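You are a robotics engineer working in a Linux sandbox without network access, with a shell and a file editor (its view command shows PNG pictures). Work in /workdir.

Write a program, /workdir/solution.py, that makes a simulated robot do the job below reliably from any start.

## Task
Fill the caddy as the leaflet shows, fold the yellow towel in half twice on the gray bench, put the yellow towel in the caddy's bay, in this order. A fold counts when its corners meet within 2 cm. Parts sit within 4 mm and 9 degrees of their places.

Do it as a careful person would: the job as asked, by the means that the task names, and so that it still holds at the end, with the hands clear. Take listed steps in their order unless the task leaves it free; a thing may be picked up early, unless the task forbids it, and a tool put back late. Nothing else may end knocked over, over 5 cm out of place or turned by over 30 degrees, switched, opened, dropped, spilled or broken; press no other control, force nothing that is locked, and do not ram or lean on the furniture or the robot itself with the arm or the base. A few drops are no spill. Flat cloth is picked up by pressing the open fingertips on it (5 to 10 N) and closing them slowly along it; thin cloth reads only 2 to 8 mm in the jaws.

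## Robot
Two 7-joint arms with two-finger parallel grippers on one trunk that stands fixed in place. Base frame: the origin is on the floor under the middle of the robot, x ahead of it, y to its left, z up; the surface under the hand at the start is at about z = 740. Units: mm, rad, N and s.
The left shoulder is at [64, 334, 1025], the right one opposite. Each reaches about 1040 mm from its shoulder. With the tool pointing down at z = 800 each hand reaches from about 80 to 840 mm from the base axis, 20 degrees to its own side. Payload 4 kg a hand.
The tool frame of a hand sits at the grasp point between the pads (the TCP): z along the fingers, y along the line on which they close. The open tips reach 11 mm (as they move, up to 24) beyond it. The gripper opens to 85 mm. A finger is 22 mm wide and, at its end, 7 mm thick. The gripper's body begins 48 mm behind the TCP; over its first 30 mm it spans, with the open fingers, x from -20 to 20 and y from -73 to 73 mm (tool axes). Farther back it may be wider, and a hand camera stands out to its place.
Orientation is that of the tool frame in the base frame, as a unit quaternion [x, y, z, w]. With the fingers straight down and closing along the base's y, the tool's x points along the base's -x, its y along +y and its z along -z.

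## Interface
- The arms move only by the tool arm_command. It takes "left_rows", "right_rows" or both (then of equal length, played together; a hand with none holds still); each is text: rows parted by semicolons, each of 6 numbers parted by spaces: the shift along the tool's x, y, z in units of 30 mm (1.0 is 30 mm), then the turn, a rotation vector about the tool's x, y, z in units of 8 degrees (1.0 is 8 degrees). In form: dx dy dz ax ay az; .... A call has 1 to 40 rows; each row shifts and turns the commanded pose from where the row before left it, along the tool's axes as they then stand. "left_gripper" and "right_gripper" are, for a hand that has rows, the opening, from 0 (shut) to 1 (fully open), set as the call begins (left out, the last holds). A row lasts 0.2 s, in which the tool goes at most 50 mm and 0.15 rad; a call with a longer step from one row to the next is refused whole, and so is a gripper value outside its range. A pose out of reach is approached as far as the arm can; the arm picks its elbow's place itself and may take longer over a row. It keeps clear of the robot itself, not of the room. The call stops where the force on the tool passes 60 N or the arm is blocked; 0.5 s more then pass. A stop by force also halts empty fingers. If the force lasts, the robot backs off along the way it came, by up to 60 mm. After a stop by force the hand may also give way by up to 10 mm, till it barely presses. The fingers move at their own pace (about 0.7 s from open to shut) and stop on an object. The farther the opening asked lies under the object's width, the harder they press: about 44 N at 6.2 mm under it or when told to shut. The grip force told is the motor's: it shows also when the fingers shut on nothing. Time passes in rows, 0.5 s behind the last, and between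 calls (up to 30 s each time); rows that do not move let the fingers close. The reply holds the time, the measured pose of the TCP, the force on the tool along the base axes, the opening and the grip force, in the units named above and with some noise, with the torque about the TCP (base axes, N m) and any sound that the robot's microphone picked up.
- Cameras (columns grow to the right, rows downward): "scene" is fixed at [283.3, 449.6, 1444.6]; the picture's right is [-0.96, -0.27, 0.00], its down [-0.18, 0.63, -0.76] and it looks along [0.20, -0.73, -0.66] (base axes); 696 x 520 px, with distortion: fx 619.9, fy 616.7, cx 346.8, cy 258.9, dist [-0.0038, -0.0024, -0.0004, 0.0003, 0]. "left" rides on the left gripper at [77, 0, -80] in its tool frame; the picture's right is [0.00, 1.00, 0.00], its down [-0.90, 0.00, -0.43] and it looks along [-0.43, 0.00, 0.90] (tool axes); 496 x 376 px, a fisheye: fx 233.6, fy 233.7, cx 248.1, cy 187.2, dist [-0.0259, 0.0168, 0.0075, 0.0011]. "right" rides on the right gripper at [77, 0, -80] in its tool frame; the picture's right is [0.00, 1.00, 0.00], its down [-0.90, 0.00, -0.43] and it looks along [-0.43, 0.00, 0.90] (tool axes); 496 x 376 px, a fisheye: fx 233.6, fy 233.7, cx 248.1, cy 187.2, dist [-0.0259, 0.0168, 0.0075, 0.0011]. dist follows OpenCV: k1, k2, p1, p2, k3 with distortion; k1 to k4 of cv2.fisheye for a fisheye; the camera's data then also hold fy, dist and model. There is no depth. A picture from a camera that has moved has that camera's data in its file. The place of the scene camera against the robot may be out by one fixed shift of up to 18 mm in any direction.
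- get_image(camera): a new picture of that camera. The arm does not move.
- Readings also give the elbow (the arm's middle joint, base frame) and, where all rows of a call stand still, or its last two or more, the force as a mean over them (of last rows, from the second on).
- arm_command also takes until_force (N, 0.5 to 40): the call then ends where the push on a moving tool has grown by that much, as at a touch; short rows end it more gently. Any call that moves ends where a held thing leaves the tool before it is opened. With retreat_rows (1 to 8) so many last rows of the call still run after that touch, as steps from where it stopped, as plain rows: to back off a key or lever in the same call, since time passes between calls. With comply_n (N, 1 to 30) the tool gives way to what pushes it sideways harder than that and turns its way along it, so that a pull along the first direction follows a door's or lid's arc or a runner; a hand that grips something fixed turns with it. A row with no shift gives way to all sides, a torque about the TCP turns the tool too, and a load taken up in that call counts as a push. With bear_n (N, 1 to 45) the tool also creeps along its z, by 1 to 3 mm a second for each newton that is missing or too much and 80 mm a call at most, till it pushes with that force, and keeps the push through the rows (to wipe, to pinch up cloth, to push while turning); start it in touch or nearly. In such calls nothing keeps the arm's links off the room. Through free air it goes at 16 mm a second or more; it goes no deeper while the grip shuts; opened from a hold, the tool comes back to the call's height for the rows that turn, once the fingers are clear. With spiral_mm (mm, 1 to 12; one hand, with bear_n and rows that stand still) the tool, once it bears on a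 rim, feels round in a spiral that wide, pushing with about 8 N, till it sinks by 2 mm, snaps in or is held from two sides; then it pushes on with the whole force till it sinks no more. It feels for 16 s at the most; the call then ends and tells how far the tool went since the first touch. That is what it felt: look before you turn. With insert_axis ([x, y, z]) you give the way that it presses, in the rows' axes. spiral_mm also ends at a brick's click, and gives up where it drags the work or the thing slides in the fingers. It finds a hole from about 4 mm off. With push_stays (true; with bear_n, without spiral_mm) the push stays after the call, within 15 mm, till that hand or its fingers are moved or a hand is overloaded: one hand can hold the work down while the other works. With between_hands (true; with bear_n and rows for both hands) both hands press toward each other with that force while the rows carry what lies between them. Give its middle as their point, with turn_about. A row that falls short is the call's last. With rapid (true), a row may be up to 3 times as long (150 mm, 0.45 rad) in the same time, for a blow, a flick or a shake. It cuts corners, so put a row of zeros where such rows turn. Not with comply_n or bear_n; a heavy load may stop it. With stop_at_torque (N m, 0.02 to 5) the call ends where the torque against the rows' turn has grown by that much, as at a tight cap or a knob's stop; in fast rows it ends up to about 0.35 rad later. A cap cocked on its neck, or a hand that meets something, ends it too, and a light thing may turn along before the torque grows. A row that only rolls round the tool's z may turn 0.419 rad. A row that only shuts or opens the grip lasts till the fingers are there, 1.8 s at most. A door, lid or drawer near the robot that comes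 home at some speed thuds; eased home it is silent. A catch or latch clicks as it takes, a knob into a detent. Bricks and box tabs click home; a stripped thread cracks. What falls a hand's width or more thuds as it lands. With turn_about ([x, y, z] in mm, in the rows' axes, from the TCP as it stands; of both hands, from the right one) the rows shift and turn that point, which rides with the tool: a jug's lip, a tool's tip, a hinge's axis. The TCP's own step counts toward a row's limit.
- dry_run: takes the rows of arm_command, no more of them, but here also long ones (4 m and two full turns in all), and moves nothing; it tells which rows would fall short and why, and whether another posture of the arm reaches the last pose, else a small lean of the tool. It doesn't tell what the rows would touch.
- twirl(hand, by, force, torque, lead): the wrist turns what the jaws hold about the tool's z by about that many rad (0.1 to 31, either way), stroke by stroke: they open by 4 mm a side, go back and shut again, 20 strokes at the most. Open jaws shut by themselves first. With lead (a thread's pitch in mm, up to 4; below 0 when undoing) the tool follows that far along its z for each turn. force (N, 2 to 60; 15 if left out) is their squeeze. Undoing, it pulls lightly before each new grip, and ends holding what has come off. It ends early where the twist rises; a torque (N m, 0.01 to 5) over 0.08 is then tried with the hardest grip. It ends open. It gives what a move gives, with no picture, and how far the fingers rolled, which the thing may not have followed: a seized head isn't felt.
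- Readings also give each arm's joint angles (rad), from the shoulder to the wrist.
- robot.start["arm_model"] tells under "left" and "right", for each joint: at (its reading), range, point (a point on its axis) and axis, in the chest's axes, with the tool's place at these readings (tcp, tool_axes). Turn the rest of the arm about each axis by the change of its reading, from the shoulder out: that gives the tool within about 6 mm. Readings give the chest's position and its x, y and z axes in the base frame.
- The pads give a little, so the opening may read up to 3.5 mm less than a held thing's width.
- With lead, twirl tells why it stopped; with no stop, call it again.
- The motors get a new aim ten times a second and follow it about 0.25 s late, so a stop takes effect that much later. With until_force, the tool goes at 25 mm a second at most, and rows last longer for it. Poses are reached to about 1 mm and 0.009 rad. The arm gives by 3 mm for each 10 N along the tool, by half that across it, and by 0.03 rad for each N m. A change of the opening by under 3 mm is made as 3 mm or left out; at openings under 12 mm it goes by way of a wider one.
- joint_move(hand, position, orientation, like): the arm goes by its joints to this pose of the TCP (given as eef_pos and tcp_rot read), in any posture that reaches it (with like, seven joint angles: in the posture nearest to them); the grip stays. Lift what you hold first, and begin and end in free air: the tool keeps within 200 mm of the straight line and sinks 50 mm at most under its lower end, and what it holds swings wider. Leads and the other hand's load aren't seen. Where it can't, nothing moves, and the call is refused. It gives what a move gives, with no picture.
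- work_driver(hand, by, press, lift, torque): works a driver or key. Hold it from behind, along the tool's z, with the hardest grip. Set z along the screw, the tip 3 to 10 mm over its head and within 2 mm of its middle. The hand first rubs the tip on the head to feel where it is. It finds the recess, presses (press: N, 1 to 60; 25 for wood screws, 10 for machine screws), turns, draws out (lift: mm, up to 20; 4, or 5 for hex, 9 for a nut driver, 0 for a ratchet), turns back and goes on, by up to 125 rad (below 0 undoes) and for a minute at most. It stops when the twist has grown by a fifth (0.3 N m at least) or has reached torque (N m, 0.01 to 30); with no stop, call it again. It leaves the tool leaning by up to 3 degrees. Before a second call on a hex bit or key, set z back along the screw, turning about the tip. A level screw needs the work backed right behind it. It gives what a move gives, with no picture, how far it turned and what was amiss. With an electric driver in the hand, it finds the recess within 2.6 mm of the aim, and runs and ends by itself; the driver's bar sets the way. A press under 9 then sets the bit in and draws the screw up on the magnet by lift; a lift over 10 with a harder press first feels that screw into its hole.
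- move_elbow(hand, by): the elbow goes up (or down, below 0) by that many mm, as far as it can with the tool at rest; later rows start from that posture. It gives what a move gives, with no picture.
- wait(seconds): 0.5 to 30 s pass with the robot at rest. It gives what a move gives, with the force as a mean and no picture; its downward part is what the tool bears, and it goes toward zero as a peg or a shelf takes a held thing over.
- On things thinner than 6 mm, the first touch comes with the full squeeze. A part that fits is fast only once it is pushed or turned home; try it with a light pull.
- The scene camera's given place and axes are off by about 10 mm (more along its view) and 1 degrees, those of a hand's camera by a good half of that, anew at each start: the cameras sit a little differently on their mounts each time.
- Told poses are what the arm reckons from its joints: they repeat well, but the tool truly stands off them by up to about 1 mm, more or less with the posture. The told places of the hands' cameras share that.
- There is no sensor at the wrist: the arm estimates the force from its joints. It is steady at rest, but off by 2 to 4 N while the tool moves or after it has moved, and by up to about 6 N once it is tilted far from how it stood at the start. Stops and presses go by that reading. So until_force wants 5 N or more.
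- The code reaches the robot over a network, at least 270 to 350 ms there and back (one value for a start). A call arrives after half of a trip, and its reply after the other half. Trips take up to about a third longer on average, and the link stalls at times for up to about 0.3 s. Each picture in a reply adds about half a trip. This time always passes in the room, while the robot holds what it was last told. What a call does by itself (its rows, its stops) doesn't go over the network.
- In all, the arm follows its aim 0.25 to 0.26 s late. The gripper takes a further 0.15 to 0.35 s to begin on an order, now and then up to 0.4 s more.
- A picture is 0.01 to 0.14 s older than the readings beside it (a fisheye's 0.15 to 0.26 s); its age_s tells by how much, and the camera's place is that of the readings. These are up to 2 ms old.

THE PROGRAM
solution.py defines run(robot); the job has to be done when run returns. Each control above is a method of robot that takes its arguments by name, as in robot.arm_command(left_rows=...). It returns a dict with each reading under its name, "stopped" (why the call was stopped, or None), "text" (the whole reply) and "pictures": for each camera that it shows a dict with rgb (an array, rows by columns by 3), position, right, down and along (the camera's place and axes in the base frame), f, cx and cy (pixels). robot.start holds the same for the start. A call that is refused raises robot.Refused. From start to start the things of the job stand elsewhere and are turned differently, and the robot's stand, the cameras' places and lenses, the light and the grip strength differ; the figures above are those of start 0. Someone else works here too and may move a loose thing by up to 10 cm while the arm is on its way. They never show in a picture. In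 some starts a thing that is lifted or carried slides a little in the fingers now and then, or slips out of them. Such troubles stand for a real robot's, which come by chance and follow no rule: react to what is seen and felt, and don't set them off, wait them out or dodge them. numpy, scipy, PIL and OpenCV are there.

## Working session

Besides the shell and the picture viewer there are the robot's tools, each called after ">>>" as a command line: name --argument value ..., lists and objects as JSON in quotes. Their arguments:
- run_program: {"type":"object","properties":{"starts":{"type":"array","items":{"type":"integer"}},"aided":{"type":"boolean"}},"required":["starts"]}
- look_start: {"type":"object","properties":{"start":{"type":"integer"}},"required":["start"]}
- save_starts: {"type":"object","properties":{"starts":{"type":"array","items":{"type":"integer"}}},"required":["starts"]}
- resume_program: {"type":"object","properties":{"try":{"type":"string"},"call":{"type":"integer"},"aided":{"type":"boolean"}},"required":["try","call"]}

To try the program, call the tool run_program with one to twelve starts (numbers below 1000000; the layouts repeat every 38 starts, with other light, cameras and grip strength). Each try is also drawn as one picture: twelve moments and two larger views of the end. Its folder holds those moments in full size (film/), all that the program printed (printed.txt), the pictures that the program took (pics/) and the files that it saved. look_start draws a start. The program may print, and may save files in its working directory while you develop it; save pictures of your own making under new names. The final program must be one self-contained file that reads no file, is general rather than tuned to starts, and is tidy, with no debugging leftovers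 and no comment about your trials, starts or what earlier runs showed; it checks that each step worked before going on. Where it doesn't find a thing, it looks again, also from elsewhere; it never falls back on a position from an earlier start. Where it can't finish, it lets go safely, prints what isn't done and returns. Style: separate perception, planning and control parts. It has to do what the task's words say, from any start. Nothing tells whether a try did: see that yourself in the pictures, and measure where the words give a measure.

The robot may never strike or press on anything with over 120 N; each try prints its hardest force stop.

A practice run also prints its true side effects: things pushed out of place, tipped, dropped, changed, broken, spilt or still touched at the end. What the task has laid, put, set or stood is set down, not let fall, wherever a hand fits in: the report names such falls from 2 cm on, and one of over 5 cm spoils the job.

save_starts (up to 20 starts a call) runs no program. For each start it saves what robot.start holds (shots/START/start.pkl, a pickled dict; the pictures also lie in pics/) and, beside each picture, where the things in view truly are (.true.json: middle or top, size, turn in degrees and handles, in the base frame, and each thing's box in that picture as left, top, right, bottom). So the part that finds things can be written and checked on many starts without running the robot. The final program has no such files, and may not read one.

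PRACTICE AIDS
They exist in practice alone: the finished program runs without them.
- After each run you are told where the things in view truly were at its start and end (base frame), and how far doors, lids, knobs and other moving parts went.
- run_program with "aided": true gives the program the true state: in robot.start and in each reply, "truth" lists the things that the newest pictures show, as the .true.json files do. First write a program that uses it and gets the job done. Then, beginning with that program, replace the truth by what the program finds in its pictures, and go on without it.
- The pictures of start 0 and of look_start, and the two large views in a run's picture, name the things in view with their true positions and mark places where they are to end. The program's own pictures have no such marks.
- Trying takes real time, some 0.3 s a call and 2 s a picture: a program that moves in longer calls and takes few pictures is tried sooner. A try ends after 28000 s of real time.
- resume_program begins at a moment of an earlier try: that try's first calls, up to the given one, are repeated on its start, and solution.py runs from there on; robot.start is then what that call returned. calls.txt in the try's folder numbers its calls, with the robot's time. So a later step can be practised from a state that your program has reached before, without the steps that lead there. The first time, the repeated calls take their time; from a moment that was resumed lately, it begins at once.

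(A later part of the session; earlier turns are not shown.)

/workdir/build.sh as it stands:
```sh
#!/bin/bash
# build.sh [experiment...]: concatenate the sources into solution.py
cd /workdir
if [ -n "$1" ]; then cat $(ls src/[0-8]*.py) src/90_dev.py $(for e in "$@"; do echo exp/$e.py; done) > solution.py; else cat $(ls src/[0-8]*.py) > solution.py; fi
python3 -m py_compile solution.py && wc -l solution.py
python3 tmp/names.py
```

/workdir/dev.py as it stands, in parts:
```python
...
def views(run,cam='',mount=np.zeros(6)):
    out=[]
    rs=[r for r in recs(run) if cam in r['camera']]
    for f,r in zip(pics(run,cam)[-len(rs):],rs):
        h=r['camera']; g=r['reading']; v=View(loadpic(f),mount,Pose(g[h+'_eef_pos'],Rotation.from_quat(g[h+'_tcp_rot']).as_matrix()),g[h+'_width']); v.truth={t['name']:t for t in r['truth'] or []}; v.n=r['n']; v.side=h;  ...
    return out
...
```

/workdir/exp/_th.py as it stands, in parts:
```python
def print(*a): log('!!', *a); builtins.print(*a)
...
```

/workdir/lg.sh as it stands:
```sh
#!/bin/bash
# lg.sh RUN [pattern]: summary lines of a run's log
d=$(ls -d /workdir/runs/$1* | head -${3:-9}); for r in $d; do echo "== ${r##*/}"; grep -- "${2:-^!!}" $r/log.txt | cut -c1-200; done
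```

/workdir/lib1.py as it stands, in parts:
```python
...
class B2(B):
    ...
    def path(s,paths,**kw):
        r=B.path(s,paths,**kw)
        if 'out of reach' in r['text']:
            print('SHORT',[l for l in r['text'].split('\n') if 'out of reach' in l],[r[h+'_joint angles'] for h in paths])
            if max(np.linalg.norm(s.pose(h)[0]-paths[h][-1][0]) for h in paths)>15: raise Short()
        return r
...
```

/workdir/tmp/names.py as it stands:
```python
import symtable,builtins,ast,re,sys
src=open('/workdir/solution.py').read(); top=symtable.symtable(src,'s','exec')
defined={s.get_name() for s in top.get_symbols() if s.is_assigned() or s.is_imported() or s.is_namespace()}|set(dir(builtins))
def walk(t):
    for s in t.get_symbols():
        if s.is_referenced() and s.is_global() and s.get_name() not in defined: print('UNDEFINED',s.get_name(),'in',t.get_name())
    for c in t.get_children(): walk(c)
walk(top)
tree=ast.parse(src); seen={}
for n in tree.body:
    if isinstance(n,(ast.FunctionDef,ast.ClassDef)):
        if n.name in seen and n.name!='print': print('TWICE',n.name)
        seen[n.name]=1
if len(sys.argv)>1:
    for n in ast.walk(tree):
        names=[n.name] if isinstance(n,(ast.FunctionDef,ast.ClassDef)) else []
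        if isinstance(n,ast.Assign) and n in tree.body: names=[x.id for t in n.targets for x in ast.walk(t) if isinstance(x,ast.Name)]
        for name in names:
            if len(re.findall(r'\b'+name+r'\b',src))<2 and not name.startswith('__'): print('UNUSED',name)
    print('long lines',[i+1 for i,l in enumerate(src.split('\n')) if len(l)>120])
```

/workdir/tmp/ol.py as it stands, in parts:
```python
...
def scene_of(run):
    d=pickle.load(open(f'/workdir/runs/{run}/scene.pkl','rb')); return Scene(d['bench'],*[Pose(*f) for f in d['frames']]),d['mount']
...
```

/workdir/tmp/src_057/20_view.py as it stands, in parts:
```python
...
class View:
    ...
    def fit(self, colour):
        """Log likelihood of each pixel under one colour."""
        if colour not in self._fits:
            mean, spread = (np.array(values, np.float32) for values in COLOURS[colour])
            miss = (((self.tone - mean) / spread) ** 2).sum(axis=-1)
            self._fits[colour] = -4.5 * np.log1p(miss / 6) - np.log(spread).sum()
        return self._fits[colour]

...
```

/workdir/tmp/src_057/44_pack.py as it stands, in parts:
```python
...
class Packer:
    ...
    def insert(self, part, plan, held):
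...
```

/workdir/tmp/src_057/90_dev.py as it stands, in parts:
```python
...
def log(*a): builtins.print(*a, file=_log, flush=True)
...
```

```bash
cd /workdir; ./lg.sh 058 "caught\|STEP open\|look#.*cut [1-9]\|taut" | cut -c1-150; grep -n "^  #" runs/058_start59/log.txt | sed -n 10,52p | cut -c1-150
```

```text
== 058_start42
!! STEP open_out #20 t45.8
!!   caught l w1.3 L273 corner2 [2,0,-8] z [1407,1247,1125,1183]
!!   caught r w1.3 L355 corner0 [-23,1,11] z [1064,1148,1396,1181]
!!   look#54 area 0.39 cut 49 flaws [99,51] C [[280,24,1],[84,188,10],[290,394,44],[131,210,2]]
!!     taut#68 d305 w1.3/2.1 top [[0,144,30],[1,-165,27]] low [[-13,-126,-4],[15,-163,-247]]
!!     taut#84 d272 w2.3/2.3 top [[-27,143,-10],[-3,-149,-18]] low [[-20,109,-187],[32,-130,-267]]
!!     taut#102 d277 w2.3/2.3 top [[-23,141,-9],[-14,-118,1]] low [[30,117,-221],[49,-45,-175]]
!! STEP open_out #109 t286.8
!!   caught l w1.6 L309 corner2 [0,0,-18] z [1379,1143,1091,1257]
!!   caught r w1.3 L351 corner0 [7,0,0] z [1042,1155,1398,1203]
!!   caught l w1.6 L343 corner2 [1,0,-6] z [1390,1183,1060,1180]
!!   look#158 area 0.47 cut 49 flaws [216,76] C [[300,-5,4],[113,175,29],[290,394,42],[109,213,1]]
!!     taut#166 d267 w1.6/2.1 top [[-1,124,28],[-3,-157,-7]] low [[-33,75,-228],[38,-149,-282]]
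!!     taut#184 d268 w2.1/2.9 top [[-20,145,-28],[-5,-151,-16]] low [[-1,170,-252],[20,-104,-247]]
!!     taut#202 d265 w2.3/2.3 top [[-1,144,-18],[6,-137,-11]] low [[-8,102,-267],[15,-183,-230]]
== 058_start45
!! STEP open_out #20 t44.4
!!   caught l w1.6 L377 corner3 [1,0,9] z [1146,1394,1145,1022]
!!   caught r w1.6 L346 corner1 [1,0,7] z [1181,1055,1148,1396]
!!   look#57 area 0.49 cut 37 flaws [181,35] C [[103,201,1],[304,0,11],[97,192,1],[292,396,28]]
!!     taut#66 d279 w1.6/4.9 top [[0,135,14],[-2,-158,1]] low [[-1,-147,-2],[1,-151,-260]]
!!     taut#81 d261 w1.9/3.5 top [[-11,-118,-14],[-13,-140,-13]] low [[-35,120,-33],[26,-99,-242]]
!! STEP open_out #87 t213.7
!!   caught l w1.6 L351 corner1 [4,0,6] z [1190,1046,1189,1402]
!!   caught r w1.1 L347 corner3 [8,0,2] z [1172,1391,1149,1043]
!!   caught l w1.1 L338 corner1 [3,0,2] z [1174,1063,1156,1388]
!!   look#135 area 0.51 cut 63 flaws [262,32] C [[94,213,11],[290,396,34],[84,183,2],[307,1,21]]
!!     taut#145 d305 w1.1/2.4 top [[-1,149,23],[-26,-132,26]] low [[14,-145,-259],[-1,-163,-2]]
!!     taut#163 d296 w1.6/3.2 top [[-14,145,-16],[-1,-159,-26]] low [[-14,-120,-32],[37,-138,-216]]
!! STEP open_out #169 t421.3
!!   caught l w1.6 L343 corner3 [-6,0,18] z [1182,1403,1144,1062]
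!!   caught r w1.1 L355 corner1 [-12,0,-20] z [1160,1059,1156,1401]
!!   caught l w1.6 L356 corner3 [-4,0,6] z [1182,1410,1142,1045]
!!   look#217 area 0.48 cut 49 flaws [265,30] C [[86,191,1],[306,14,26],[93,224,5],[290,391,31]]
!!     taut#226 d287 w1.1/2.4 top [[0,133,16],[0,-150,13]] low [[24,138,-265],[11,-142,-282]]
== 058_start46
!! STEP open_out #20 t45.8
!!   caught l w1.3 L374 corner3 [-1,0,2] z [1157,1389,1142,1025]
!!   caught r w0.8 L351 corner1 [8,0,-18] z [1153,1042,1168,1397]
!!   look#54 area 0.53 cut 93 flaws [39,24] C [[77,169,7],[308,-10,7],[109,203,3],[289,391,34]]
!!     taut#62 d304 w0.8/2.0 top [[0,143,20],[-1,-164,9]] low [[72,100,-236],[12,-154,-266]]
!!     taut#80 d277 w2.0/2.4 top [[-16,149,-21],[-7,-142,-30]] low [[11,127,-267],[-18,-157,-251]]
== 058_start59
!! STEP open_out #20 t45.5
!!   caught l w0.8 L320 corner3 [-9,-1,11] z [1250,1395,1150,1089]
!!   caught r w1.2 L385 corner1 [6,0,5] z [1132,1015,1162,1405]
!!   look#54 area 0.51 cut 127 flaws [210,49] C [[107,146,6],[300,-9,10],[103,210,1],[291,382,25]]
!!     taut#64 d276 w0.4/2.3 top [[1,126,9],[-1,-154,18]] low [[-9,107,-292],[21,-175,-282]]
!!     taut#83 d269 w2.3/2.3 top [[-5,147,-16],[-1,-151,-17]] low [[20,137,-264],[11,-149,-265]]
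!! STEP open_out #139 t340.3
!!   caught l w1.6 L308 corner0 [1,0,-15] z [1090,1271,1345,1127]
!!   caught r w1.2 L356 corner2 [13,0,-9] z [1404,1170,1030,1164]
!!   caught l w1.2 L332 corner0 [-1,0,2] z [1066,1198,1385,1195]
!!   look#185 area 0.43 cut 110 flaws [124,65] C [[291,391,34],[116,199,9],[310,-10,15],[157,187,1]]
!!     taut#193 d292 w1.2/2.3 top [[2,139,19],[-2,-161,3]] low [[29,112,-265],[-20,-160,-281]]
!!     taut#212 d274 w2.3/1.6 top [[-11,147,-11],[-3,-149,-14]] low [[5,172,-249],[19,-120,-258]]
19:  #18 arm_c t42.7 r62 l[ 513.7  569.4 1013.9] F[ 0.4 -0.9 -1.6] w85.2/0 q[ 0.4  1.3 -0.2  1.4 -0.4]  
20:  #19 arm_c t45.5 r66 r[ 601.1   52.5 1047.8] F[-0.2  0.1  2.2] w85.2/0 q[-0.2  0.6  0.   1.6  0.8] {'right_gripper': 1.0} 
24:  #21 arm_c t48.7 r70 r[610.  177.1 836.3] F[0.4 0.6 1.3] w42.0/0 q[-0.1  0.5  0.   1.3  0.2] {'right_gripper': 0.49} 
25:  #22 arm_c t49.9 r72 r[610.6 178.3 815.7] F[0.7 0.2 1.7] w42.0/0 q[-0.1  0.4  0.   1.4  0.2] {'right_gripper': 0.49} 
26:  #23 arm_c t52.7 r79 r[610.  178.4 770.5] F[-0.3 -1.1  3.3] w42.0/0 q[-0.1  0.4  0.   1.3  0.2] {'until_force': 10} 
27:  #24 arm_c t55.0 r87 r[611.3 179.  767.5] F[-0.9 -0.9  4.9] w42.0/1 q[-0.1  0.4  0.   1.3  0.2] {'bear_n': 7} 
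28:  #25 arm_c t56.8 r96 r[612.2 179.2 769. ] F[ 1.3 -2.1  7.2] w2.9/36 q[-0.1  0.4  0.   1.3  0.2] {'bear_n': 7, 'right_gripper': 0.0} 
29:  #26 arm_c t57.8 r100 r[610.7 178.4 775.8] F[ 0.2 -1.6  1.1] w2.9/37 q[-0.1  0.4  0.   1.3  0.2]  
31:  #27 arm_c t60.9 r115 r[ 603.7  171.6 1142.5] F[-0.5  0.   1.4] w2.9/37 q[ 0.   0.5 -0.1  1.4 -0.7]  
32:  #28 arm_c t66.0 r136 r[ 513.1  165.3 1396.9] F[1.1 1.  1.8] w2.9/36 q[-0.2  1.3 -1.4  0.8 -1.6]  
33:  #29 arm_c t69.8 r148 l[ 470.2  376.5 1088.1] F[-2.1  1.1 -2.5] w85.2/0 q[ 0.   1.7 -1.1  1.9 -0.6] {'left_gripper': 1.0} 
35:  #31 arm_c t72.2 r158 l[ 388.6  353.8 1133.7] F[-0.8  0.7 -0.4] w85.2/0 q[-0.   1.9 -1.   1.9 -0.6] {'left_gripper': 1.0} 
37:  #33 arm_c t74.8 r169 l[ 552.4  399.  1132.5] F[-1.5  1.8 -1. ] w85.2/0 q[-0.1  1.4 -1.2  1.8 -0.9] {'left_gripper': 1.0} 
40:  #35 arm_c t78.4 r184 l[ 512.4  255.9 1080.6] F[-0.5  2.1 -0.3] w85.2/0 q[-0.2  1.9 -1.2  1.6 -0.6]  
41:  #36 arm_c t80.7 r194 l[ 512.5  256.3 1080.7] F[-0.4  1.9 -0.3] w0.8/37 q[-0.2  1.9 -1.2  1.6 -0.6] {'left_gripper': 0.0} 
43:  #37 arm_c t85.0 r214 l[ 513.2  212.5 1397. ] F[-0.9  1.6 -0.5] w0.8/37 q[-0.3  1.4 -1.4  1.7 -1.5] r[ 513.1   23.6 1168.4] F[ 2.5 -2.2  3. ] w2.9
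44:  #38 arm_c t86.8 r221 r[ 513.1   23.4 1168.9] F[ 2.4 -2.1  2.9] w85.2/0 q[-0.2  2.  -1.8  1.2 -0.8] {'right_gripper': 1.0} 
45:  #39 arm_c t88.2 r226 r[ 497.8  -29.8 1173.7] F[ 2.3 -2.   3.1] w85.2/0 q[-0.1  2.  -1.7  1.3 -0.8]  
46:  #40 arm_c t90.1 r231 l[ 513.4  212.7 1396.7] F[-1.8  1.   0.6] w0.8/37 q[-0.3  1.4 -1.4  1.7 -1.5]  
47:  #41 arm_c t91.8 r237 r[ 468.8    2.4 1088.9] F[ 1.8 -1.1  1.9] w85.2/0 q[-0.1  2.2 -1.9  1.3 -0.4] {'right_gripper': 1.0} 
49:  #43 arm_c t93.9 r245 r[ 551.6  -20.4 1059.4] F[ 1.5 -0.9  2. ] w85.2/0 q[-0.1  2.  -1.8  1.3 -0.5] {'right_gripper': 1.0} 
51:  #45 arm_c t96.5 r253 r[ 387.7   24.3 1063.4] F[1.  0.2 2.4] w85.2/0 q[-0.2  2.4 -1.9  1.1 -0.6] {'right_gripper': 1.0} 
54:  #47 arm_c t100.3 r266 r[ 460.8  234.3 1021.3] F[1.4 0.  2. ] w85.2/0 q[-0.3  2.  -2.5  1.  -0.1]  
55:  #48 arm_c t102.3 r272 r[ 461.   234.4 1021.4] F[1.5 0.  2.1] w1.2/37 q[-0.3  2.  -2.5  1.  -0.1] {'right_gripper': 0.0} 
57:  #49 arm_c t106.0 r285 l[ 514.7  383.8 1121.7] F[-1.   1.6 -1.2] w0.8/37 q[-0.2  1.6 -1.1  1.8 -0.8] r[ 513.5   -6.4 1121.6] F[ 1.3 -1.2  0.1] w1.
58:  #50 arm_c t113.6 r315 l[685.3 460.3 776. ] F[-1.8 -0.4 -0.3] w0.4/37 q[ 0.1  1.  -0.1  1.1 -1.3] r[681.   75.3 775.9] F[0.2 0.2 0.6] w1.2/37 q[ 0
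59:  #51 arm_c t115.3 r321 r[680.7  75.3 775.9] F[0.2 0.1 0.6] w40.4/0 q[ 0.3  0.6 -0.3  1.2 -2.1] {'right_gripper': 0.47} 
60:  #52 arm_c t117.6 r327 r[675.5  73.  870.3] F[-0.5 -0.7 -0.8] w40.4/0 q[ 0.3  0.6 -0.2  1.3 -2.1]  
61:  #53 arm_c t123.2 r342 r[513.3 208.4 918.4] F[ 0.7  0.4 -0.9] w84.8/0 q[-0.3  0.7  0.1  1.3  0.5] {'right_gripper': 1.0} 
64:  #55 arm_c t126.2 r350 r[500.7 282.9 836.8] F[-0.2 -1.1  0.5] w42.0/0 q[-0.1  0.5  0.1  1.3 -0.2] {'right_gripper': 0.49} 
65:  #56 arm_c t127.4 r353 r[499.4 284.8 814.7] F[ 2.1 -0.2  2.4] w42.0/0 q[-0.1  0.4  0.1  1.3 -0.3] {'right_gripper': 0.49} 
66:  #57 arm_c t130.3 r359 r[499.9 284.2 769.9] F[ 1.2 -0.5  1.2] w42.0/0 q[-0.   0.5  0.1  1.2 -0.3] {'until_force': 10} 
67:  #58 arm_c t132.3 r364 r[500.8 284.8 764.3] F[-0.8 -2.5  6.1] w42.0/0 q[-0.1  0.5  0.1  1.2 -0.3] {'bear_n': 7} 
68:  #59 arm_c t138.3 r380 r[502.5 285.4 766.4] F[-0.5 -0.1  7. ] w4.0/9 q[-0.   0.5  0.1  1.2 -0.3] {'bear_n': 7, 'right_gripper': 0.0} 
69:  #60 arm_c t140.2 r386 r[502.2 285.2 766.9] F[-1.1  1.1  0.8] w4.4/0 q[-0.   0.5  0.1  1.2 -0.3] {'right_gripper': 0.05} 
70:  #61 arm_c t141.8 r391 r[502.7 286.  766.8] F[-1.9 -0.8  8. ] w2.3/37 q[-0.   0.5  0.1  1.2 -0.3] {'right_gripper': 0.0} 
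71:  #62 arm_c t142.8 r394 r[501.3 285.  774.6] F[-0.4  0.7  1.4] w2.3/36 q[-0.   0.5  0.1  1.2 -0.3]  
73:  #63 arm_c t148.2 r414 l[ 494.8  356.1 1097.5] F[-0.3 -0.9 -1.4] w0.4/37 q[ 0.2  1.4  0.3  1.5 -1.7] r[ 492.6  111.8 1097.8] F[-1.7 -0.1  1.4] w2.
74:  #64 arm_c t151.0 r424 l[ 495.2  368.7 1097.4] F[-0.1 -4.2 -0.5] w0.4/38 q[ 0.2  1.4  0.3  1.5 -1.7] r[ 491.7   99.9 1099.4] F[0.4 3.  0.1] w2.3/3
76:  #65 arm_c t159.1 r455 l[700.1 354.5 773.6] F[-1.5 -4.6 -1.4] w0.4/37 q[ 0.2  0.5  0.2  1.6 -1.6] r[694.3  83.7 774.6] F[-0.9  1.4  2.5] w2.3/37 q
77:  #66 arm_c t160.6 r459 l[700.7 355.5 774. ] F[-0.5 -2.2 -2.3] w15.6/0 q[ 0.2  0.5  0.2  1.6 -1.6] r[693.8  82.5 773.3] F[ 0.9 -0.1  0.6] w15.6/0 q
78:  #67 arm_c t163.1 r462 l[706.4 345.7 866. ] F[ 0.1 -1.  -2.3] w15.6/0 q[ 0.2  0.5  0.1  1.7 -1.6] r[689.4  76.7 867.2] F[-0.6 -0.8  0.3] w15.6/0 q
79:  #68 arm_c t165.9 r465 l[ 513.6  569.1 1013.5] F[ 0.5 -2.4 -1.7] w15.6/0 q[-0.1  1.3  0.   1.3 -0.6]  
```

```bash
cd /workdir; ./lg.sh 05[4-7] "f2 \|pinched#\|DONE\|look#.*cut [1-9]\|MISS" 40 | cut -c1-170
```

```text
== 054_start39
!!   look#82 area 0.44 cut 37 flaws [239,112] C [[369,62,9],[150,244,2],[290,391,20],[137,151,1]]
!!     pinched#133 w2.3/2.3 [[136,-148,16],[135,149,11],[-138,148,4],[-135,-141,16]]
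!!     pinched#155 w2.3/4.9 [[-139,46,1],[130,56,1],[126,84,7],[-128,79,13]]
!!   look#236 area 0.48 cut 69 flaws [195,55] C [[107,181,13],[287,19,1],[150,286,6],[272,415,18]]
== 054_start42
!!   look#53 area 0.61 cut 121 flaws [278,68] C [[289,-31,9],[163,149,1],[292,403,21],[83,205,1]]
!!     pinched#89 w2.3/2.3 [[136,-151,13],[133,147,13],[-143,151,1],[-133,-142,1]]
!!     pinched#108 w2.3/3.1 [[-151,72,1],[135,85,1],[130,88,1],[-127,76,3]]
!!   panel#118 f2 m3.97 [418,92] 10 L [182.7 144.8] W [171.  153.5] stray [20,22,15,15] blunt [14,24,14,2] C [[-103,37,1],[-67,2,1],[-42,94,1],[-50,81,1]] [95]
!!   look#198 area 0.44 cut 56 flaws [61,263] C [[291,-11,1],[190,185,23],[289,409,27],[104,219,1]]
== 054_start46
!!   look#57 area 0.50 cut 44 flaws [257,17] C [[102,167,7],[321,0,20],[104,211,1],[288,394,56]]
!!   MISS#62 op28 r w0.0 lean2
!!     pinched#82 w2.4/2.4 [[-140,146,7],[-138,-148,2],[136,-149,12],[140,147,1]]
!!     pinched#98 w3.6/3.2 [[131,87,7],[-129,85,4],[-131,87,1],[130,84,1]]
!!   panel#108 f2 m0.24 [540,46] 1 L [148.8 149.2] W [154.4 154.4] stray [2,1,3,1] blunt [1,3,1,2] C [[-61,82,1],[-72,77,8],[-75,80,2],[-66,79,1]] [14]
!!   panel#121 f2 m1.48 [721,-314] -8 L [157.2 160.3] W [146.7 137.7] stray [2,5,5,2] blunt [3,3,7,2] C [[81,74,7],[75,52,14],[75,66,10],[77,64,9]] [24]
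!! DONE 24 [[138,88,7],[131,66,14],[132,80,10],[133,77,9]]
== 054_start54
!!   look#63 area 0.44 cut 36 flaws [242,71] C [[293,-10,21],[116,152,1],[291,386,47],[98,209,9]]
!!     pinched#85 w2.4/2.4 [[-137,-143,1],[-124,151,1],[152,150,2],[140,-145,5]]
!!     pinched#106 w6.8/4.9 [[-116,90,1],[132,65,2],[130,93,4],[-133,85,1]]
!!   panel#116 f2 m1.36 [537,69] -2 L [159.2 153.5] W [156.5 167.4] stray [14,13,12,6] blunt [8,16,12,6] C [[-55,86,1],[-67,50,1],[-80,72,1],[-82,69,2]] [37]
!!   panel#128 f2 m3.03 [677,-203] 5 L [174.3 160.5] W [164.1 147. ] stray [12,2,7,15] blunt [16,1,1,10] C [[90,38,7],[52,81,10],[74,79,7],[67,80,10]] [57]
!! DONE 57 [[143,43,7],[107,87,10],[129,85,7],[122,86,10]]
== 055_start20
== 056_start41
!!   look#70 area 0.50 cut 49 flaws [266,58] C [[127,185,2],[290,394,13],[113,209,1],[320,-3,4]]
!!   MISS#75 op28 r w0.0 lean7
!!     pinched#109 w2.2/3.0 [[-137,146,3],[-140,-147,3],[72,-147,3],[67,143,11]]
!!     pinched#133 w2.2/3.3 [[129,84,5],[-132,81,4],[-145,72,4],[132,85,2]]
!!   look#192 area 0.55 cut 128 flaws [16,281] C [[290,399,45],[96,220,8],[285,-19,22],[138,179,8]]
== 056_start48
== 056_start51
!!   look#73 area 0.47 cut 60 flaws [288,31] C [[118,208,5],[290,410,29],[105,224,6],[298,4,7]]
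!!     pinched#113 w2.4/2.4 [[72,-158,8],[-134,-155,1],[-127,158,1],[42,153,3]]
!!     pinched#132 w4.1/3.7 [[-146,74,2],[-144,76,3],[136,86,2],[136,85,1]]
!!   panel#144 f2 m3.32 [472,141] -24 L [149.5  98.8] W [156.9 140.6] stray [12,4,12,11] blunt [21,1,2,1] C [[-50,74,2],[-65,70,1],[-23,73,2],[-37,69,1]] [41]
== 056_start59
!!   look#53 area 0.53 cut 81 flaws [107,30] C [[101,173,1],[314,-3,13],[137,222,3],[288,400,38]]
!!   MISS#74 op42.0 l w2.3 lean0 r w0.0 lean13
!!     pinched#96 w2.3/2.3 [[44,-138,3],[78,150,2],[-140,148,1],[-141,-150,1]]
!!     pinched#110 w4.4/3.2 [[-129,83,1],[133,85,1],[133,86,3],[-131,85,2]]
!!   panel#122 f2 m2.10 [585,187] 49 L [158.5 160.8] W [120.7 156.6] stray [14,13,3,10] blunt [2,21,1,4] C [[54,39,1],[61,32,1],[58,-9,1],[57,43,1]] [51]
!!   look#193 area 0.49 cut 58 flaws [87,24] C [[96,189,1],[264,349,2],[126,206,15],[334,14,13]]
== 057_start41
!!   look#68 area 0.57 cut 108 flaws [288,24] C [[161,233,1],[287,407,25],[77,206,1],[285,-1,8]]
!!   MISS#73 op28.0 r w0.0 lean4
!!   MISS#111 op42.0 l w2.2 lean0 r w0.0 lean0
!!   look#208 area 0.53 cut 52 flaws [68,26] C [[141,203,3],[291,402,41],[107,175,1],[342,0,3]]
!!   MISS#213 op28.0 r w0.0 lean1
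== 057_start48
!!   look#68 area 0.56 cut 99 flaws [183,123] C [[84,239,1],[296,413,21],[159,213,1],[291,5,1]]
!!   MISS#73 op28.0 r w0.0 lean2
!!   MISS#92 op42.0 l w2.3 lean0 r w0.0 lean7
!!   MISS#96 op44.0 r w0.0 lean6
!!   MISS#100 op80.0 r w0.0 lean7
!!   MISS#116 op42.0 l w2.3 lean0 r w0.0 lean10
!!   MISS#120 op44.0 r w0.0 lean9
!!     pinched#142 w2.3/2.3 [[77,-161,4],[-127,-161,2],[-130,156,1],[39,145,3]]
!!     pinched#157 w3.2/3.2 [[-143,73,1],[-143,73,3],[140,82,2],[138,80,1]]
!!   panel#167 f2 m0.24 [536,90] 1 L [158.4 158.1] W [145.5 145.1] stray [2,2,1,2] blunt [3,3,2,3] C [[-81,71,5],[-77,71,7],[-70,75,1],[-70,69,3]] [12]
!!   panel#187 f2 m3.24 [656,-133] -4 L [162.3 131.6] W [176.2 163.6] stray [4,9,10,7] blunt [4,6,12,8] C [[63,87,36],[71,3,17],[73,81,32],[68,80,36]] [86]
== 057_start51
!!   look#71 area 0.46 cut 55 flaws [274,41] C [[124,197,1],[290,409,42],[118,218,1],[320,3,1]]
!!   look#177 area 0.58 cut 66 flaws [283,72] C [[101,205,12],[306,-8,3],[166,208,5],[293,404,47]]
== 057_start59
!!   look#57 area 0.55 cut 107 flaws [99,27] C [[92,179,4],[319,-5,9],[144,238,3],[287,405,22]]
!!   look#211 area 0.56 cut 118 flaws [60,240] C [[149,164,15],[303,-11,1],[101,232,9],[291,393,36]]
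!!   MISS#216 op28.0 r w0.0 lean10
```

```bash
cd /workdir; cat > exp/par2.py <<'E'
def run(robot):
    t=time.time(); robot.wait(seconds=4); print(START, time.strftime('%T', time.gmtime(t)), time.strftime('%T'))
E
./build.sh par2; cat exp/_par.py | head -20; for r in 058_start59 058_start46 057_start48 056_start41 054_start42 056_start59 056_start51; do echo $r; grep "STEP fold_strip" runs/$r/log.txt; done; ls runs | tail -12
```

```text
2847 solution.py
TWICE run
FROM, STEPS, FOLDS = '038', 3, 0
058_start59
!! STEP fold_strip #107 t260.9
058_start46
!! STEP fold_strip #102 t259.7
057_start48
!! STEP fold_strip #150 t370.1
056_start41
!! STEP fold_strip #117 t307.6
054_start42
!! STEP fold_strip #97 t238.2
056_start59
!! STEP fold_strip #104 t265.4
056_start51
!! STEP fold_strip #121 t305.3
056_start41
056_start48
056_start51
056_start59
057_start41
057_start48
057_start51
057_start59
058_start42
058_start45
058_start46
058_start59
```

>>> resume_program --try "058_start59" --call 1 --aided true

```text
start 59: the program ran to its end; ended at 10 s after 1 calls; force stops 0; side effects: none; picture: runs/059_start59/film.png
truly, at the start (base frame, mm): green caddy middle [605.0, -115.0, 755.0], turned -77.0 degrees; bamboo rib middle [693.0, -430.0, 776.0], turned -90.0 degrees; blue rib middle [736.0, -430.0, 776.0], turned -90.0 degrees; red rib middle [650.0, -430.0, 776.0], turned -90.0 degrees; slip jar middle [862.0, -429.0, 765.0], turned 119.0 degrees; texture roller middle [502.0, -296.0, 773.0], turned -137.0 degrees; round stamp middle [661.0, -352.0, 775.0], turned 56.0 degrees; square stamp middle [520.0, -491.0, 775.0], turned -45.0 degrees; slip brush middle [460.0, -390.0, 819.0], turned -90.0 degrees; yellow towel middle [662.0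, 122.0, 759.0], its own corners [[611.0, 113.0, 741.0], [595.0, 196.0, 766.0], [720.0, 105.0, 741.0], [671.0, 22.0, 741.0]], 22% lying open; gray bench top [785.0, -120.0, 740.0], turned -90.0 degrees; caddy's bay top [659.0, -102.0, 746.0], turned -77.0 degrees; drying board middle [595.0, -430.0, 754.0], turned -90.0 degrees
truly, at the end (base frame, mm): green caddy middle [605.0, -115.0, 755.0], turned -77.0 degrees; bamboo rib middle [693.0, -430.0, 776.0], turned -90.0 degrees; blue rib middle [736.0, -430.0, 776.0], turned -90.0 degrees; red rib middle [650.0, -430.0, 776.0], turned -90.0 degrees; slip jar middle [862.0, -429.0, 765.0], turned 119.0 degrees; texture roller middle [502.0, -296.0, 773.0], turned -137.0 degrees; round stamp middle [661.0, -352.0, 775.0], turned 56.0 degrees; square stamp middle [520.0, -491.0, 775.0], turned -45.0 degrees; slip brush middle [460.0, -390.0, 819.0], turned -90.0 degrees; yellow towel middle [662.0, 122.0, 759.0], its own corners [[611.0, 113.0, 741.0], [595.0, 196.0, 766.0], [720.0, 105.0, 741.0], [671.0, 22.0, 741.0]], 22% lying open; gray bench top [785.0, -120.0, 740.0], turned -90.0 degrees; caddy's bay top [659.0, -102.0, 746.0], turned -77.0 degrees; drying board middle [595.0, -430.0, 754.0], turned -90.0 degrees
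59 05:55:59 05:56:03
```

>>> resume_program --try "058_start46" --call 1 --aided true

```text
start 46: the program ran to its end; ended at 11 s after 1 calls; force stops 0; side effects: none; picture: runs/060_start46/film.png
truly, at the start (base frame, mm): green caddy middle [664.0, -323.0, 755.0], turned -96.0 degrees; bamboo rib middle [702.0, -582.0, 776.0], turned -95.0 degrees; blue rib middle [745.0, -586.0, 776.0], turned -95.0 degrees; red rib middle [659.0, -579.0, 776.0], turned -95.0 degrees; slip jar middle [617.0, -509.0, 774.0], turned -156.0 degrees; texture roller middle [545.0, -725.0, 773.0], turned 30.0 degrees; round stamp middle [440.0, -435.0, 766.0], turned -101.0 degrees; square stamp middle [445.0, -612.0, 775.0], turned -180.0 degrees; slip brush middle [473.0, -524.0, 819.0], turned -95.0 degrees; yellow towel middle [696.0, -34.0, 759.0], its own corners [[652.0, -42.0, 741.0], [618.0, 41.0, 757.0], [743.0, -54.0, 768.0], [746.0, -127.0, 741.0]], 24% lying open; gray bench top [785.0, -270.0, 740.0], turned -90.0 degrees; caddy's bay top [719.0, -329.0, 746.0], turned -96.0 degrees; drying board middle [604.0, -574.0, 754.0], turned -95.0 degrees
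truly, at the end (base frame, mm): green caddy middle [664.0, -323.0, 755.0], turned -96.0 degrees; bamboo rib middle [702.0, -582.0, 776.0], turned -95.0 degrees; blue rib middle [745.0, -586.0, 776.0], turned -95.0 degrees; red rib middle [659.0, -579.0, 776.0], turned -95.0 degrees; slip jar middle [617.0, -509.0, 774.0], turned -156.0 degrees; texture roller middle [545.0, -725.0, 773.0], turned 30.0 degrees; round stamp middle [440.0, -435.0, 766.0], turned -101.0 degrees; square stamp middle [445.0, -612.0, 775.0], turned -180.0 degrees; slip brush middle [473.0, -524.0, 819.0], turned -95.0 degrees; yellow towel middle [696.0, -34.0, 759.0], its own corners [[652.0, -42.0, 741.0], [618.0, 41.0, 757.0], [743.0, -54.0, 768.0], [746.0, -127.0, 741.0]], 24% lying open; gray bench top [785.0, -270.0, 740.0], turned -90.0 degrees; caddy's bay top [719.0, -329.0, 746.0], turned -96.0 degrees; drying board middle [604.0, -574.0, 754.0], turned -95.0 degrees
46 05:57:15 05:57:19
```

```bash
cd /workdir; cat dev.py | head -60; python3 tmp/ol.py 058_start45:232 058_start45:217 058_start45:151
```

```text
import glob,pickle,json,sys,os
_src=''.join(open(f).read() for f in sorted(glob.glob('/workdir/src/[0-8]*.py')))
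exec(compile(_src,'src','exec'))
np.set_printoptions(precision=1,suppress=True,linewidth=170)
def loadpic(path):
    d=json.load(open(path[:-4]+'.json')); d['rgb']=cv2.imread(path)[:,:,::-1].copy(); return d
def pics(run,cam=''):
    fs=sorted(glob.glob(f'/workdir/runs/{run}/pics/*{cam}.png'),key=lambda x:int(x.split('/')[-1].split('_')[0]))
    return [f for f in fs if not f.split('/')[-1].startswith('000')]
def views(run,cam='',mount=np.zeros(6)):
    out=[]
    rs=[r for r in recs(run) if cam in r['camera']]
    for f,r in zip(pics(run,cam)[-len(rs):],rs):
        h=r['camera']; g=r['reading']; v=View(loadpic(f),mount,Pose(g[h+'_eef_pos'],Rotation.from_quat(g[h+'_tcp_rot']).as_matrix()),g[h+'_width']); v.truth={t['name']:t for t in r['truth'] or []}; v.n=r['n']; v.side=h; out.append(v)
    return out
def u8(a): return np.clip(a,0,255).astype(np.uint8)
def recs(run): return pickle.load(open(f'/workdir/runs/{run}/rec.pkl','rb'))
def truth0(i):
    T={}
    for c in ('scene','left','right'):
        for t in json.load(open(f'/workdir/shots/{i%38}/pics/000_{c}.true.json'))['things']: T[t['name']]=t
    return T
def plane(v,P,x0,x1,y0,y1,res,z=0):
    X,Y=np.meshgrid(np.arange(x1,x0,-res),np.arange(y1,y0,-res),indexing='ij')
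    m=v.project(P.apply(np.stack([X,Y,0*X+z],-1))).astype(np.float32)
    return u8(cv2.remap(v.rgb,m[...,0],m[...,1],cv2.INTER_CUBIC))
def show(ims,cols,scale=1,labels=None,path='/workdir/tmp/m.png'):
    h=max(i.shape[0] for i in ims); w=max(i.shape[1] for i in ims); rows=-(-len(ims)//cols)
    M=np.zeros((rows*h,cols*w,3),np.uint8)
    for k,i in enumerate(ims):
        i=u8(i)
        if i.ndim==2: i=np.dstack([i]*3)
        M[k//cols*h:k//cols*h+i.shape[0],k%cols*w:k%cols*w+i.shape[1]]=i[:,:,::-1]
    M=cv2.resize(M,None,fx=scale,fy=scale,interpolation=cv2.INTER_AREA if scale<1 else cv2.INTER_CUBIC)
    for k,l in enumerate(labels or []): cv2.putText(M,str(l),(int(k%cols*w*scale)+3,int(k//cols*h*scale)+13),0,0.45,(0,255,255),1)
    cv2.imwrite(path,M)
def caddy_true(i):
    t=truth0(i)['green caddy']; return Pose([*t['centre'][:2],740],rot_z(t['yaw']+90))
def true_pose(part,t):
    R=rot_z(t['yaw']+90)
    return Pose(np.array(t['centre'])-R@part.middle*[1,1,0]-[0,0,t['centre'][2]-t['foot_top_z'][0]],R)
def draw(v,part,pose,im,k=1,o=(0,0),col=(0,255,0)):
    for vert,c in part.pieces:
        h=cv2.convexHull(((v.project(pose.apply(vert))-o+0.5)*k-0.5).astype(np.float32)); cv2.polylines(im,[np.round(h*16).astype(np.int32)],True,col,1,cv2.LINE_AA,4)
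def crop(v,part,pose,half=40,k=3,more=()):
    c=np.round(v.project(pose.apply(part.middle))).astype(int)-half
    im=cv2.warpAffine(u8(v.rgb),np.float32([[k,0,(0.5-c[0])*k-0.5],[0,k,(0.5-c[1])*k-0.5]]),(2*half*k,2*half*k),flags=cv2.INTER_CUBIC)
    draw(v,part,pose,im,k,c)
    for p in more: draw(v,part,p,im,k,c,(255,0,255))
    return im
PART={p.name:p for p in KIT}
def scene_of(st):
    M=pickle.load(open('/workdir/tmp/mounts.pkl','rb')); m,cp,cR=M[st]; C=Pose(cp,cR); vs=views(f'011_start{st}','right',m)[:4]
    be=find_bench(vs); L=find_leaflet(vs,C) or Pose([be[0]+570,be[2]+690,740])
    return Scene(be,C,find_board(vs,C),L),vs
import re
def mount_of(run):
    for l in open(f'/workdir/runs/{run}/log.txt'):
        if l.startswith('> mount'): return np.array(eval(l[8:]))
def events(run,pat):
```

View /workdir/tmp/m.png

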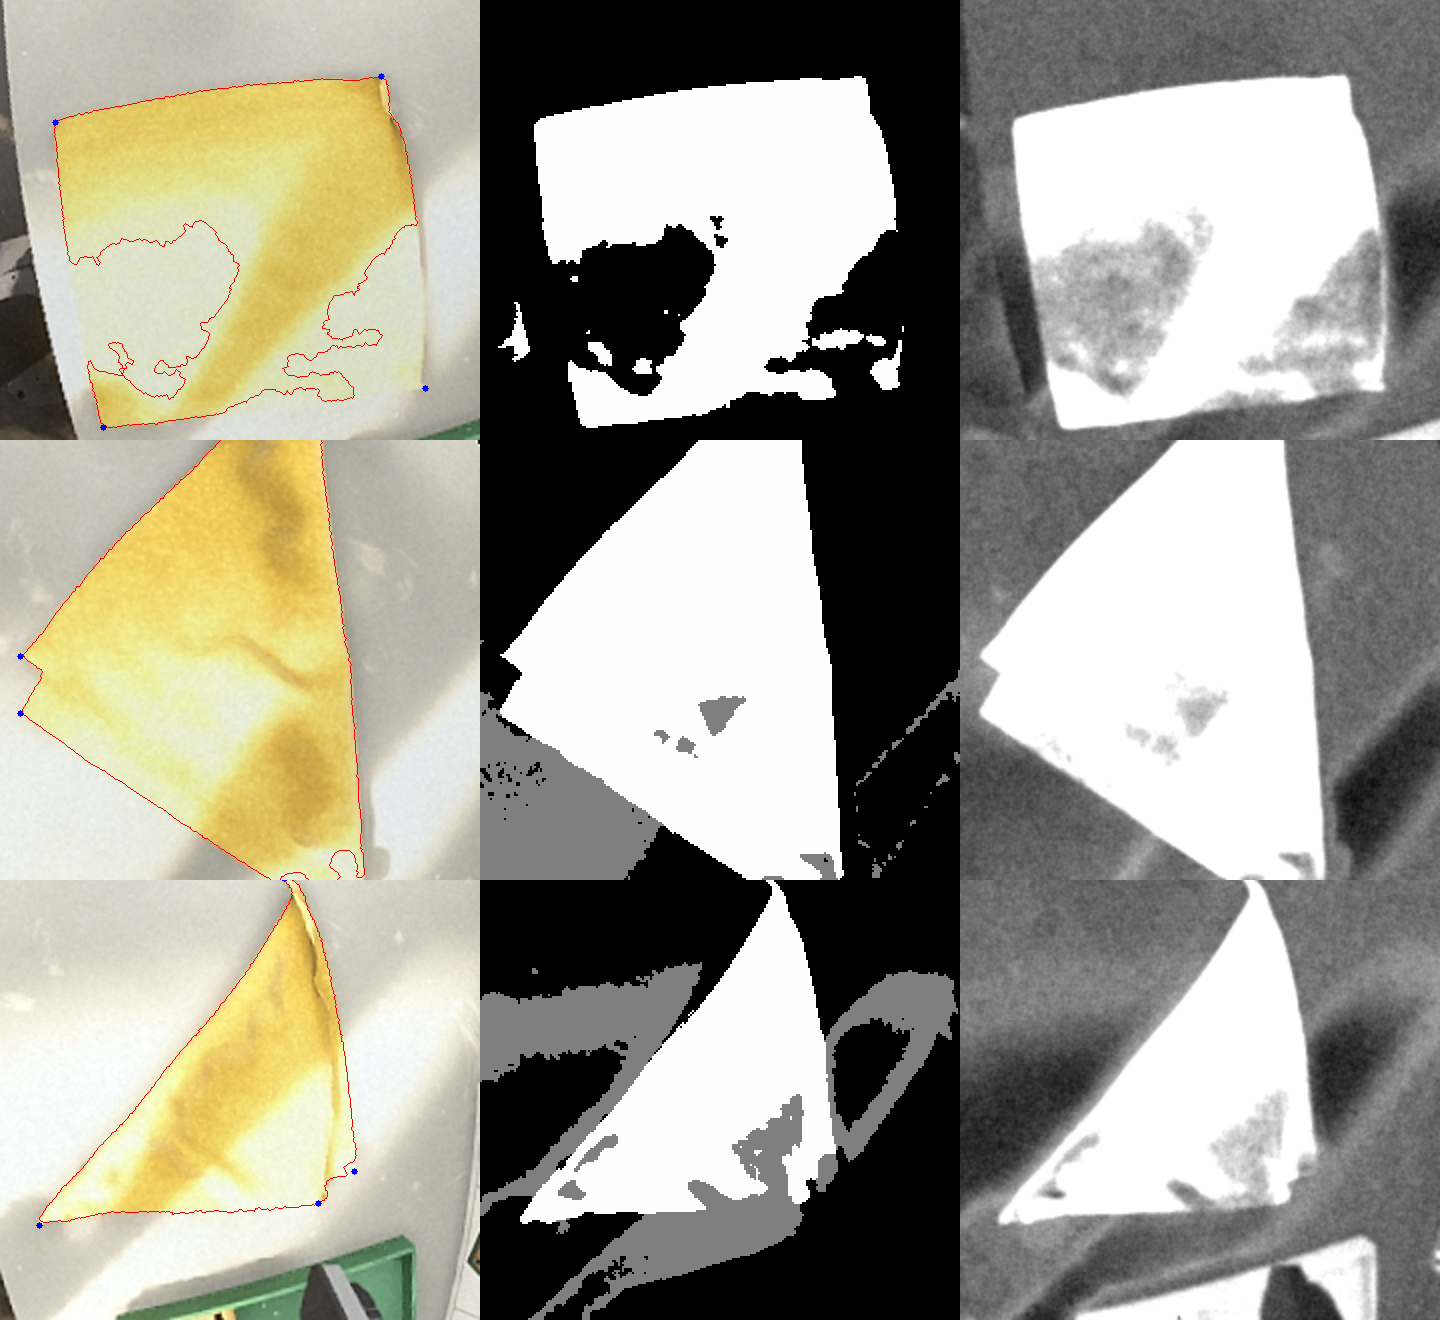

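```bash
cd /workdir; cat > tmp/looks.py <<'E'
import sys,re; sys.path.insert(0,'/workdir'); sys.path.insert(0,'/workdir/tmp')
from dev import *
from ol import scene_of
def looks(pat='05[0-8]'):
    for d in sorted(glob.glob(f'/workdir/runs/{pat}*')):
        run=d.split('/')[-1]
        if not os.path.exists(d+'/scene.pkl') or not os.path.exists(d+'/rec.pkl'): continue
        ns=[int(m.group(2)) for l in open(d+'/log.txt') if (m:=re.match(r'!!   (look|panel)#(\d+)',l))]
        try: sc,m=scene_of(run); V={v.n:v for v in views(run,'right',m)}
        except Exception as e: continue
        for n in ns:
            if n in V: yield run,n,sc,V[n]
if __name__=='__main__':
    last=None
    for run,n,sc,v in looks():
        g=cv2.GaussianBlur(v.rgb,(0,0),0.7); c=v.clear>0; b=(v.fit('bench')>3)&c
        p=np.percentile(g[...,1][c],[99.7,97])
        if run!=last: print(); print(run,end=': '); last=run
        print(f'{p[0]:.0f}/{p[1]:.0f}/{np.median(g[...,1][b]):.0f}',end=' ')
E
time python3 tmp/looks.py; python3 - <<'E'
import sys; sys.path.insert(0,'/workdir')
from dev import *
V={v.n:v for v in views('058_start45','right')}
for n in (232,151):
    g=cv2.GaussianBlur(V[n].rgb,(0,0),1)
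    print(n)
    for r in range(190,330,20): print(' '.join('%3d,%3d,%3d '%tuple(g[r,c]) for c in range(130,380,20)))
E
```

```text
054_start39: 208/204/160 213/207/165 214/209/161 216/209/159 211/204/157 212/206/160 221/211/160 189/186/143 196/191/148 212/206/158 218/211/162 
054_start42: 251/234/190 248/242/216 242/237/206 244/238/189 245/237/203 247/239/189 253/236/206 254/242/215 237/228/203 
054_start46: 233/225/191 216/207/180 233/230/197 214/210/183 206/201/179 227/218/187 
054_start54: 234/225/197 245/232/198 255/253/211 233/226/192 255/253/217 251/235/199 
056_start41: 199/193/154 197/192/157 217/200/173 213/192/167 198/184/159 194/178/154 196/185/161 204/186/168 196/175/154 213/197/170 
056_start48: 201/194/156 203/196/158 211/200/156 212/197/151 207/187/141 217/196/152 206/199/154 
056_start51: 206/200/174 211/200/180 215/207/182 191/183/165 205/199/167 206/199/168 205/199/170 225/218/195 
056_start59: 217/212/181 213/195/168 219/208/175 233/224/187 196/188/162 201/189/169 187/171/147 228/211/182 
057_start41: 199/193/154 197/192/157 183/169/145 205/184/161 217/200/173 195/180/155 223/206/178 210/195/168 214/198/171 205/186/161 214/197/171 
057_start48: 201/194/156 203/196/158 199/189/147 216/203/155 215/203/149 222/206/151 229/217/158 202/190/139 227/215/157 202/195/157 
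057_start51: 205/199/175 211/200/180 210/202/179 211/202/182 225/215/189 213/203/180 214/206/184 184/176/159 206/198/171 
057_start59: 217/212/181 196/179/154 207/196/165 214/204/171 207/191/163 213/202/175 221/214/176 212/194/166 198/190/158 
058_start42: 250/234/190 248/240/206 231/222/205 237/231/189 239/233/192 247/238/207 254/248/208 255/253/197 255/255/218 
058_start45: 255/255/225 250/245/199 251/240/208 255/255/229 255/253/207 255/253/217 244/233/200 249/241/197 238/228/196 
058_start46: 233/225/191 233/220/192 225/221/191 230/226/196 219/215/188 236/229/205 224/215/185 220/213/186 208/201/175 214/208/181 
058_start59: 217/212/181 216/199/170 211/203/167 208/200/166 202/194/167 202/193/169 211/192/167 221/212/175 208/199/167 232
 40, 35, 30   53, 46, 38  222,225,219  221,224,196  220,224,185  219,219,150  217,193, 96  219,223,192  219,221,196  218,222,199  218,222,181  204,199,183  174,171,161 
 51, 44, 39   50, 45, 41  200,194,179  222,204,108  222,225,176  219,201,105  220,224,189  219,223,207  218,220,204  217,220,211  210,205,190  175,173,160  166,163,153 
 93, 81, 68   92, 79, 63  159,153,143  180,177,165  188,185,172  221,224,220  222,226,220  220,222,212  199,198,185  154,149,139   98,117, 94   81,121, 86   72,109, 80 
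 68, 61, 58  159,160,159   72, 69, 60  186,183,172  224,226,220  224,225,214  133,138,123   74,103, 68  133,179,133   85,124, 92   56, 51, 46  114,114,113   85,127, 95 
 56, 55, 54   63, 61, 56   75, 70, 61  229,233,228  227,231,226  211,220,192  228,217,163  226,203,144  174,140, 89   89,133, 99   55, 52, 47  109,108,108   78,111, 86 
 59, 59, 58   65, 60, 55   71, 62, 52  173,170,163  234,237,230  231,232,219  102, 65, 30  123, 84, 47  155,125, 78   96,136,101   89,124, 96   34, 31, 29   50, 49, 48 
 64, 64, 62   55, 54, 51   51, 32, 43   53, 33, 43  237,239,232  220,213,195  158,142, 96  183,136, 86  168,125, 78   61, 96, 67   79,121, 88   33, 31, 31   65, 64, 62 
151
 47, 42, 37   46, 39, 30  247,251,249  246,251,248  238,229,187  243,234,151  238,205, 94  238,208,113  243,236,141  246,251,222  243,248,200  234,230,213  198,195,183 
 56, 51, 45   56, 53, 49  249,249,239  200,194,179  249,250,192  213,200,166  222,212,181  246,244,224  246,246,233  245,249,237  243,240,225  204,200,185  191,189,177 
 88, 78, 68  101, 87, 71  136,127,114  202,198,185  211,208,194  229,223,207  249,253,247  248,251,242  247,247,235  219,213,197  190,187,176   82,115, 84  114,159,123 
 74, 69, 63  180,182,182   81, 77, 69  207,204,192  234,229,213  251,254,250  188,182,168  144,148,133   81,115, 77  131,179,135   64, 62, 55  143,144,143   97,147,112 
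 63, 62, 62   71, 69, 65   87, 81, 70  248,245,234  254,254,254  234,249,220  253,226,160  253,229,162  235,190,122  100,147,109   63, 60, 55  118,118,116   89,124, 96 
 69, 69, 68   73, 69, 63   80, 67, 56  124,117,107  254,254,254  253,253,246  116, 90, 50   91, 68, 36  158,120, 72   97,146,108  107,148,114   45, 43, 41   60, 60, 58 
 73, 73, 73   64, 63, 60   58, 37, 50   60, 38, 48  254,254,254  254,254,244  174,172,119  218,163, 99  200,148, 92   85,129, 94   77,123, 89   41, 40, 38   74, 74, 72 
real	0m9.490s
user	0m9.361s
sys	0m0.238s
```

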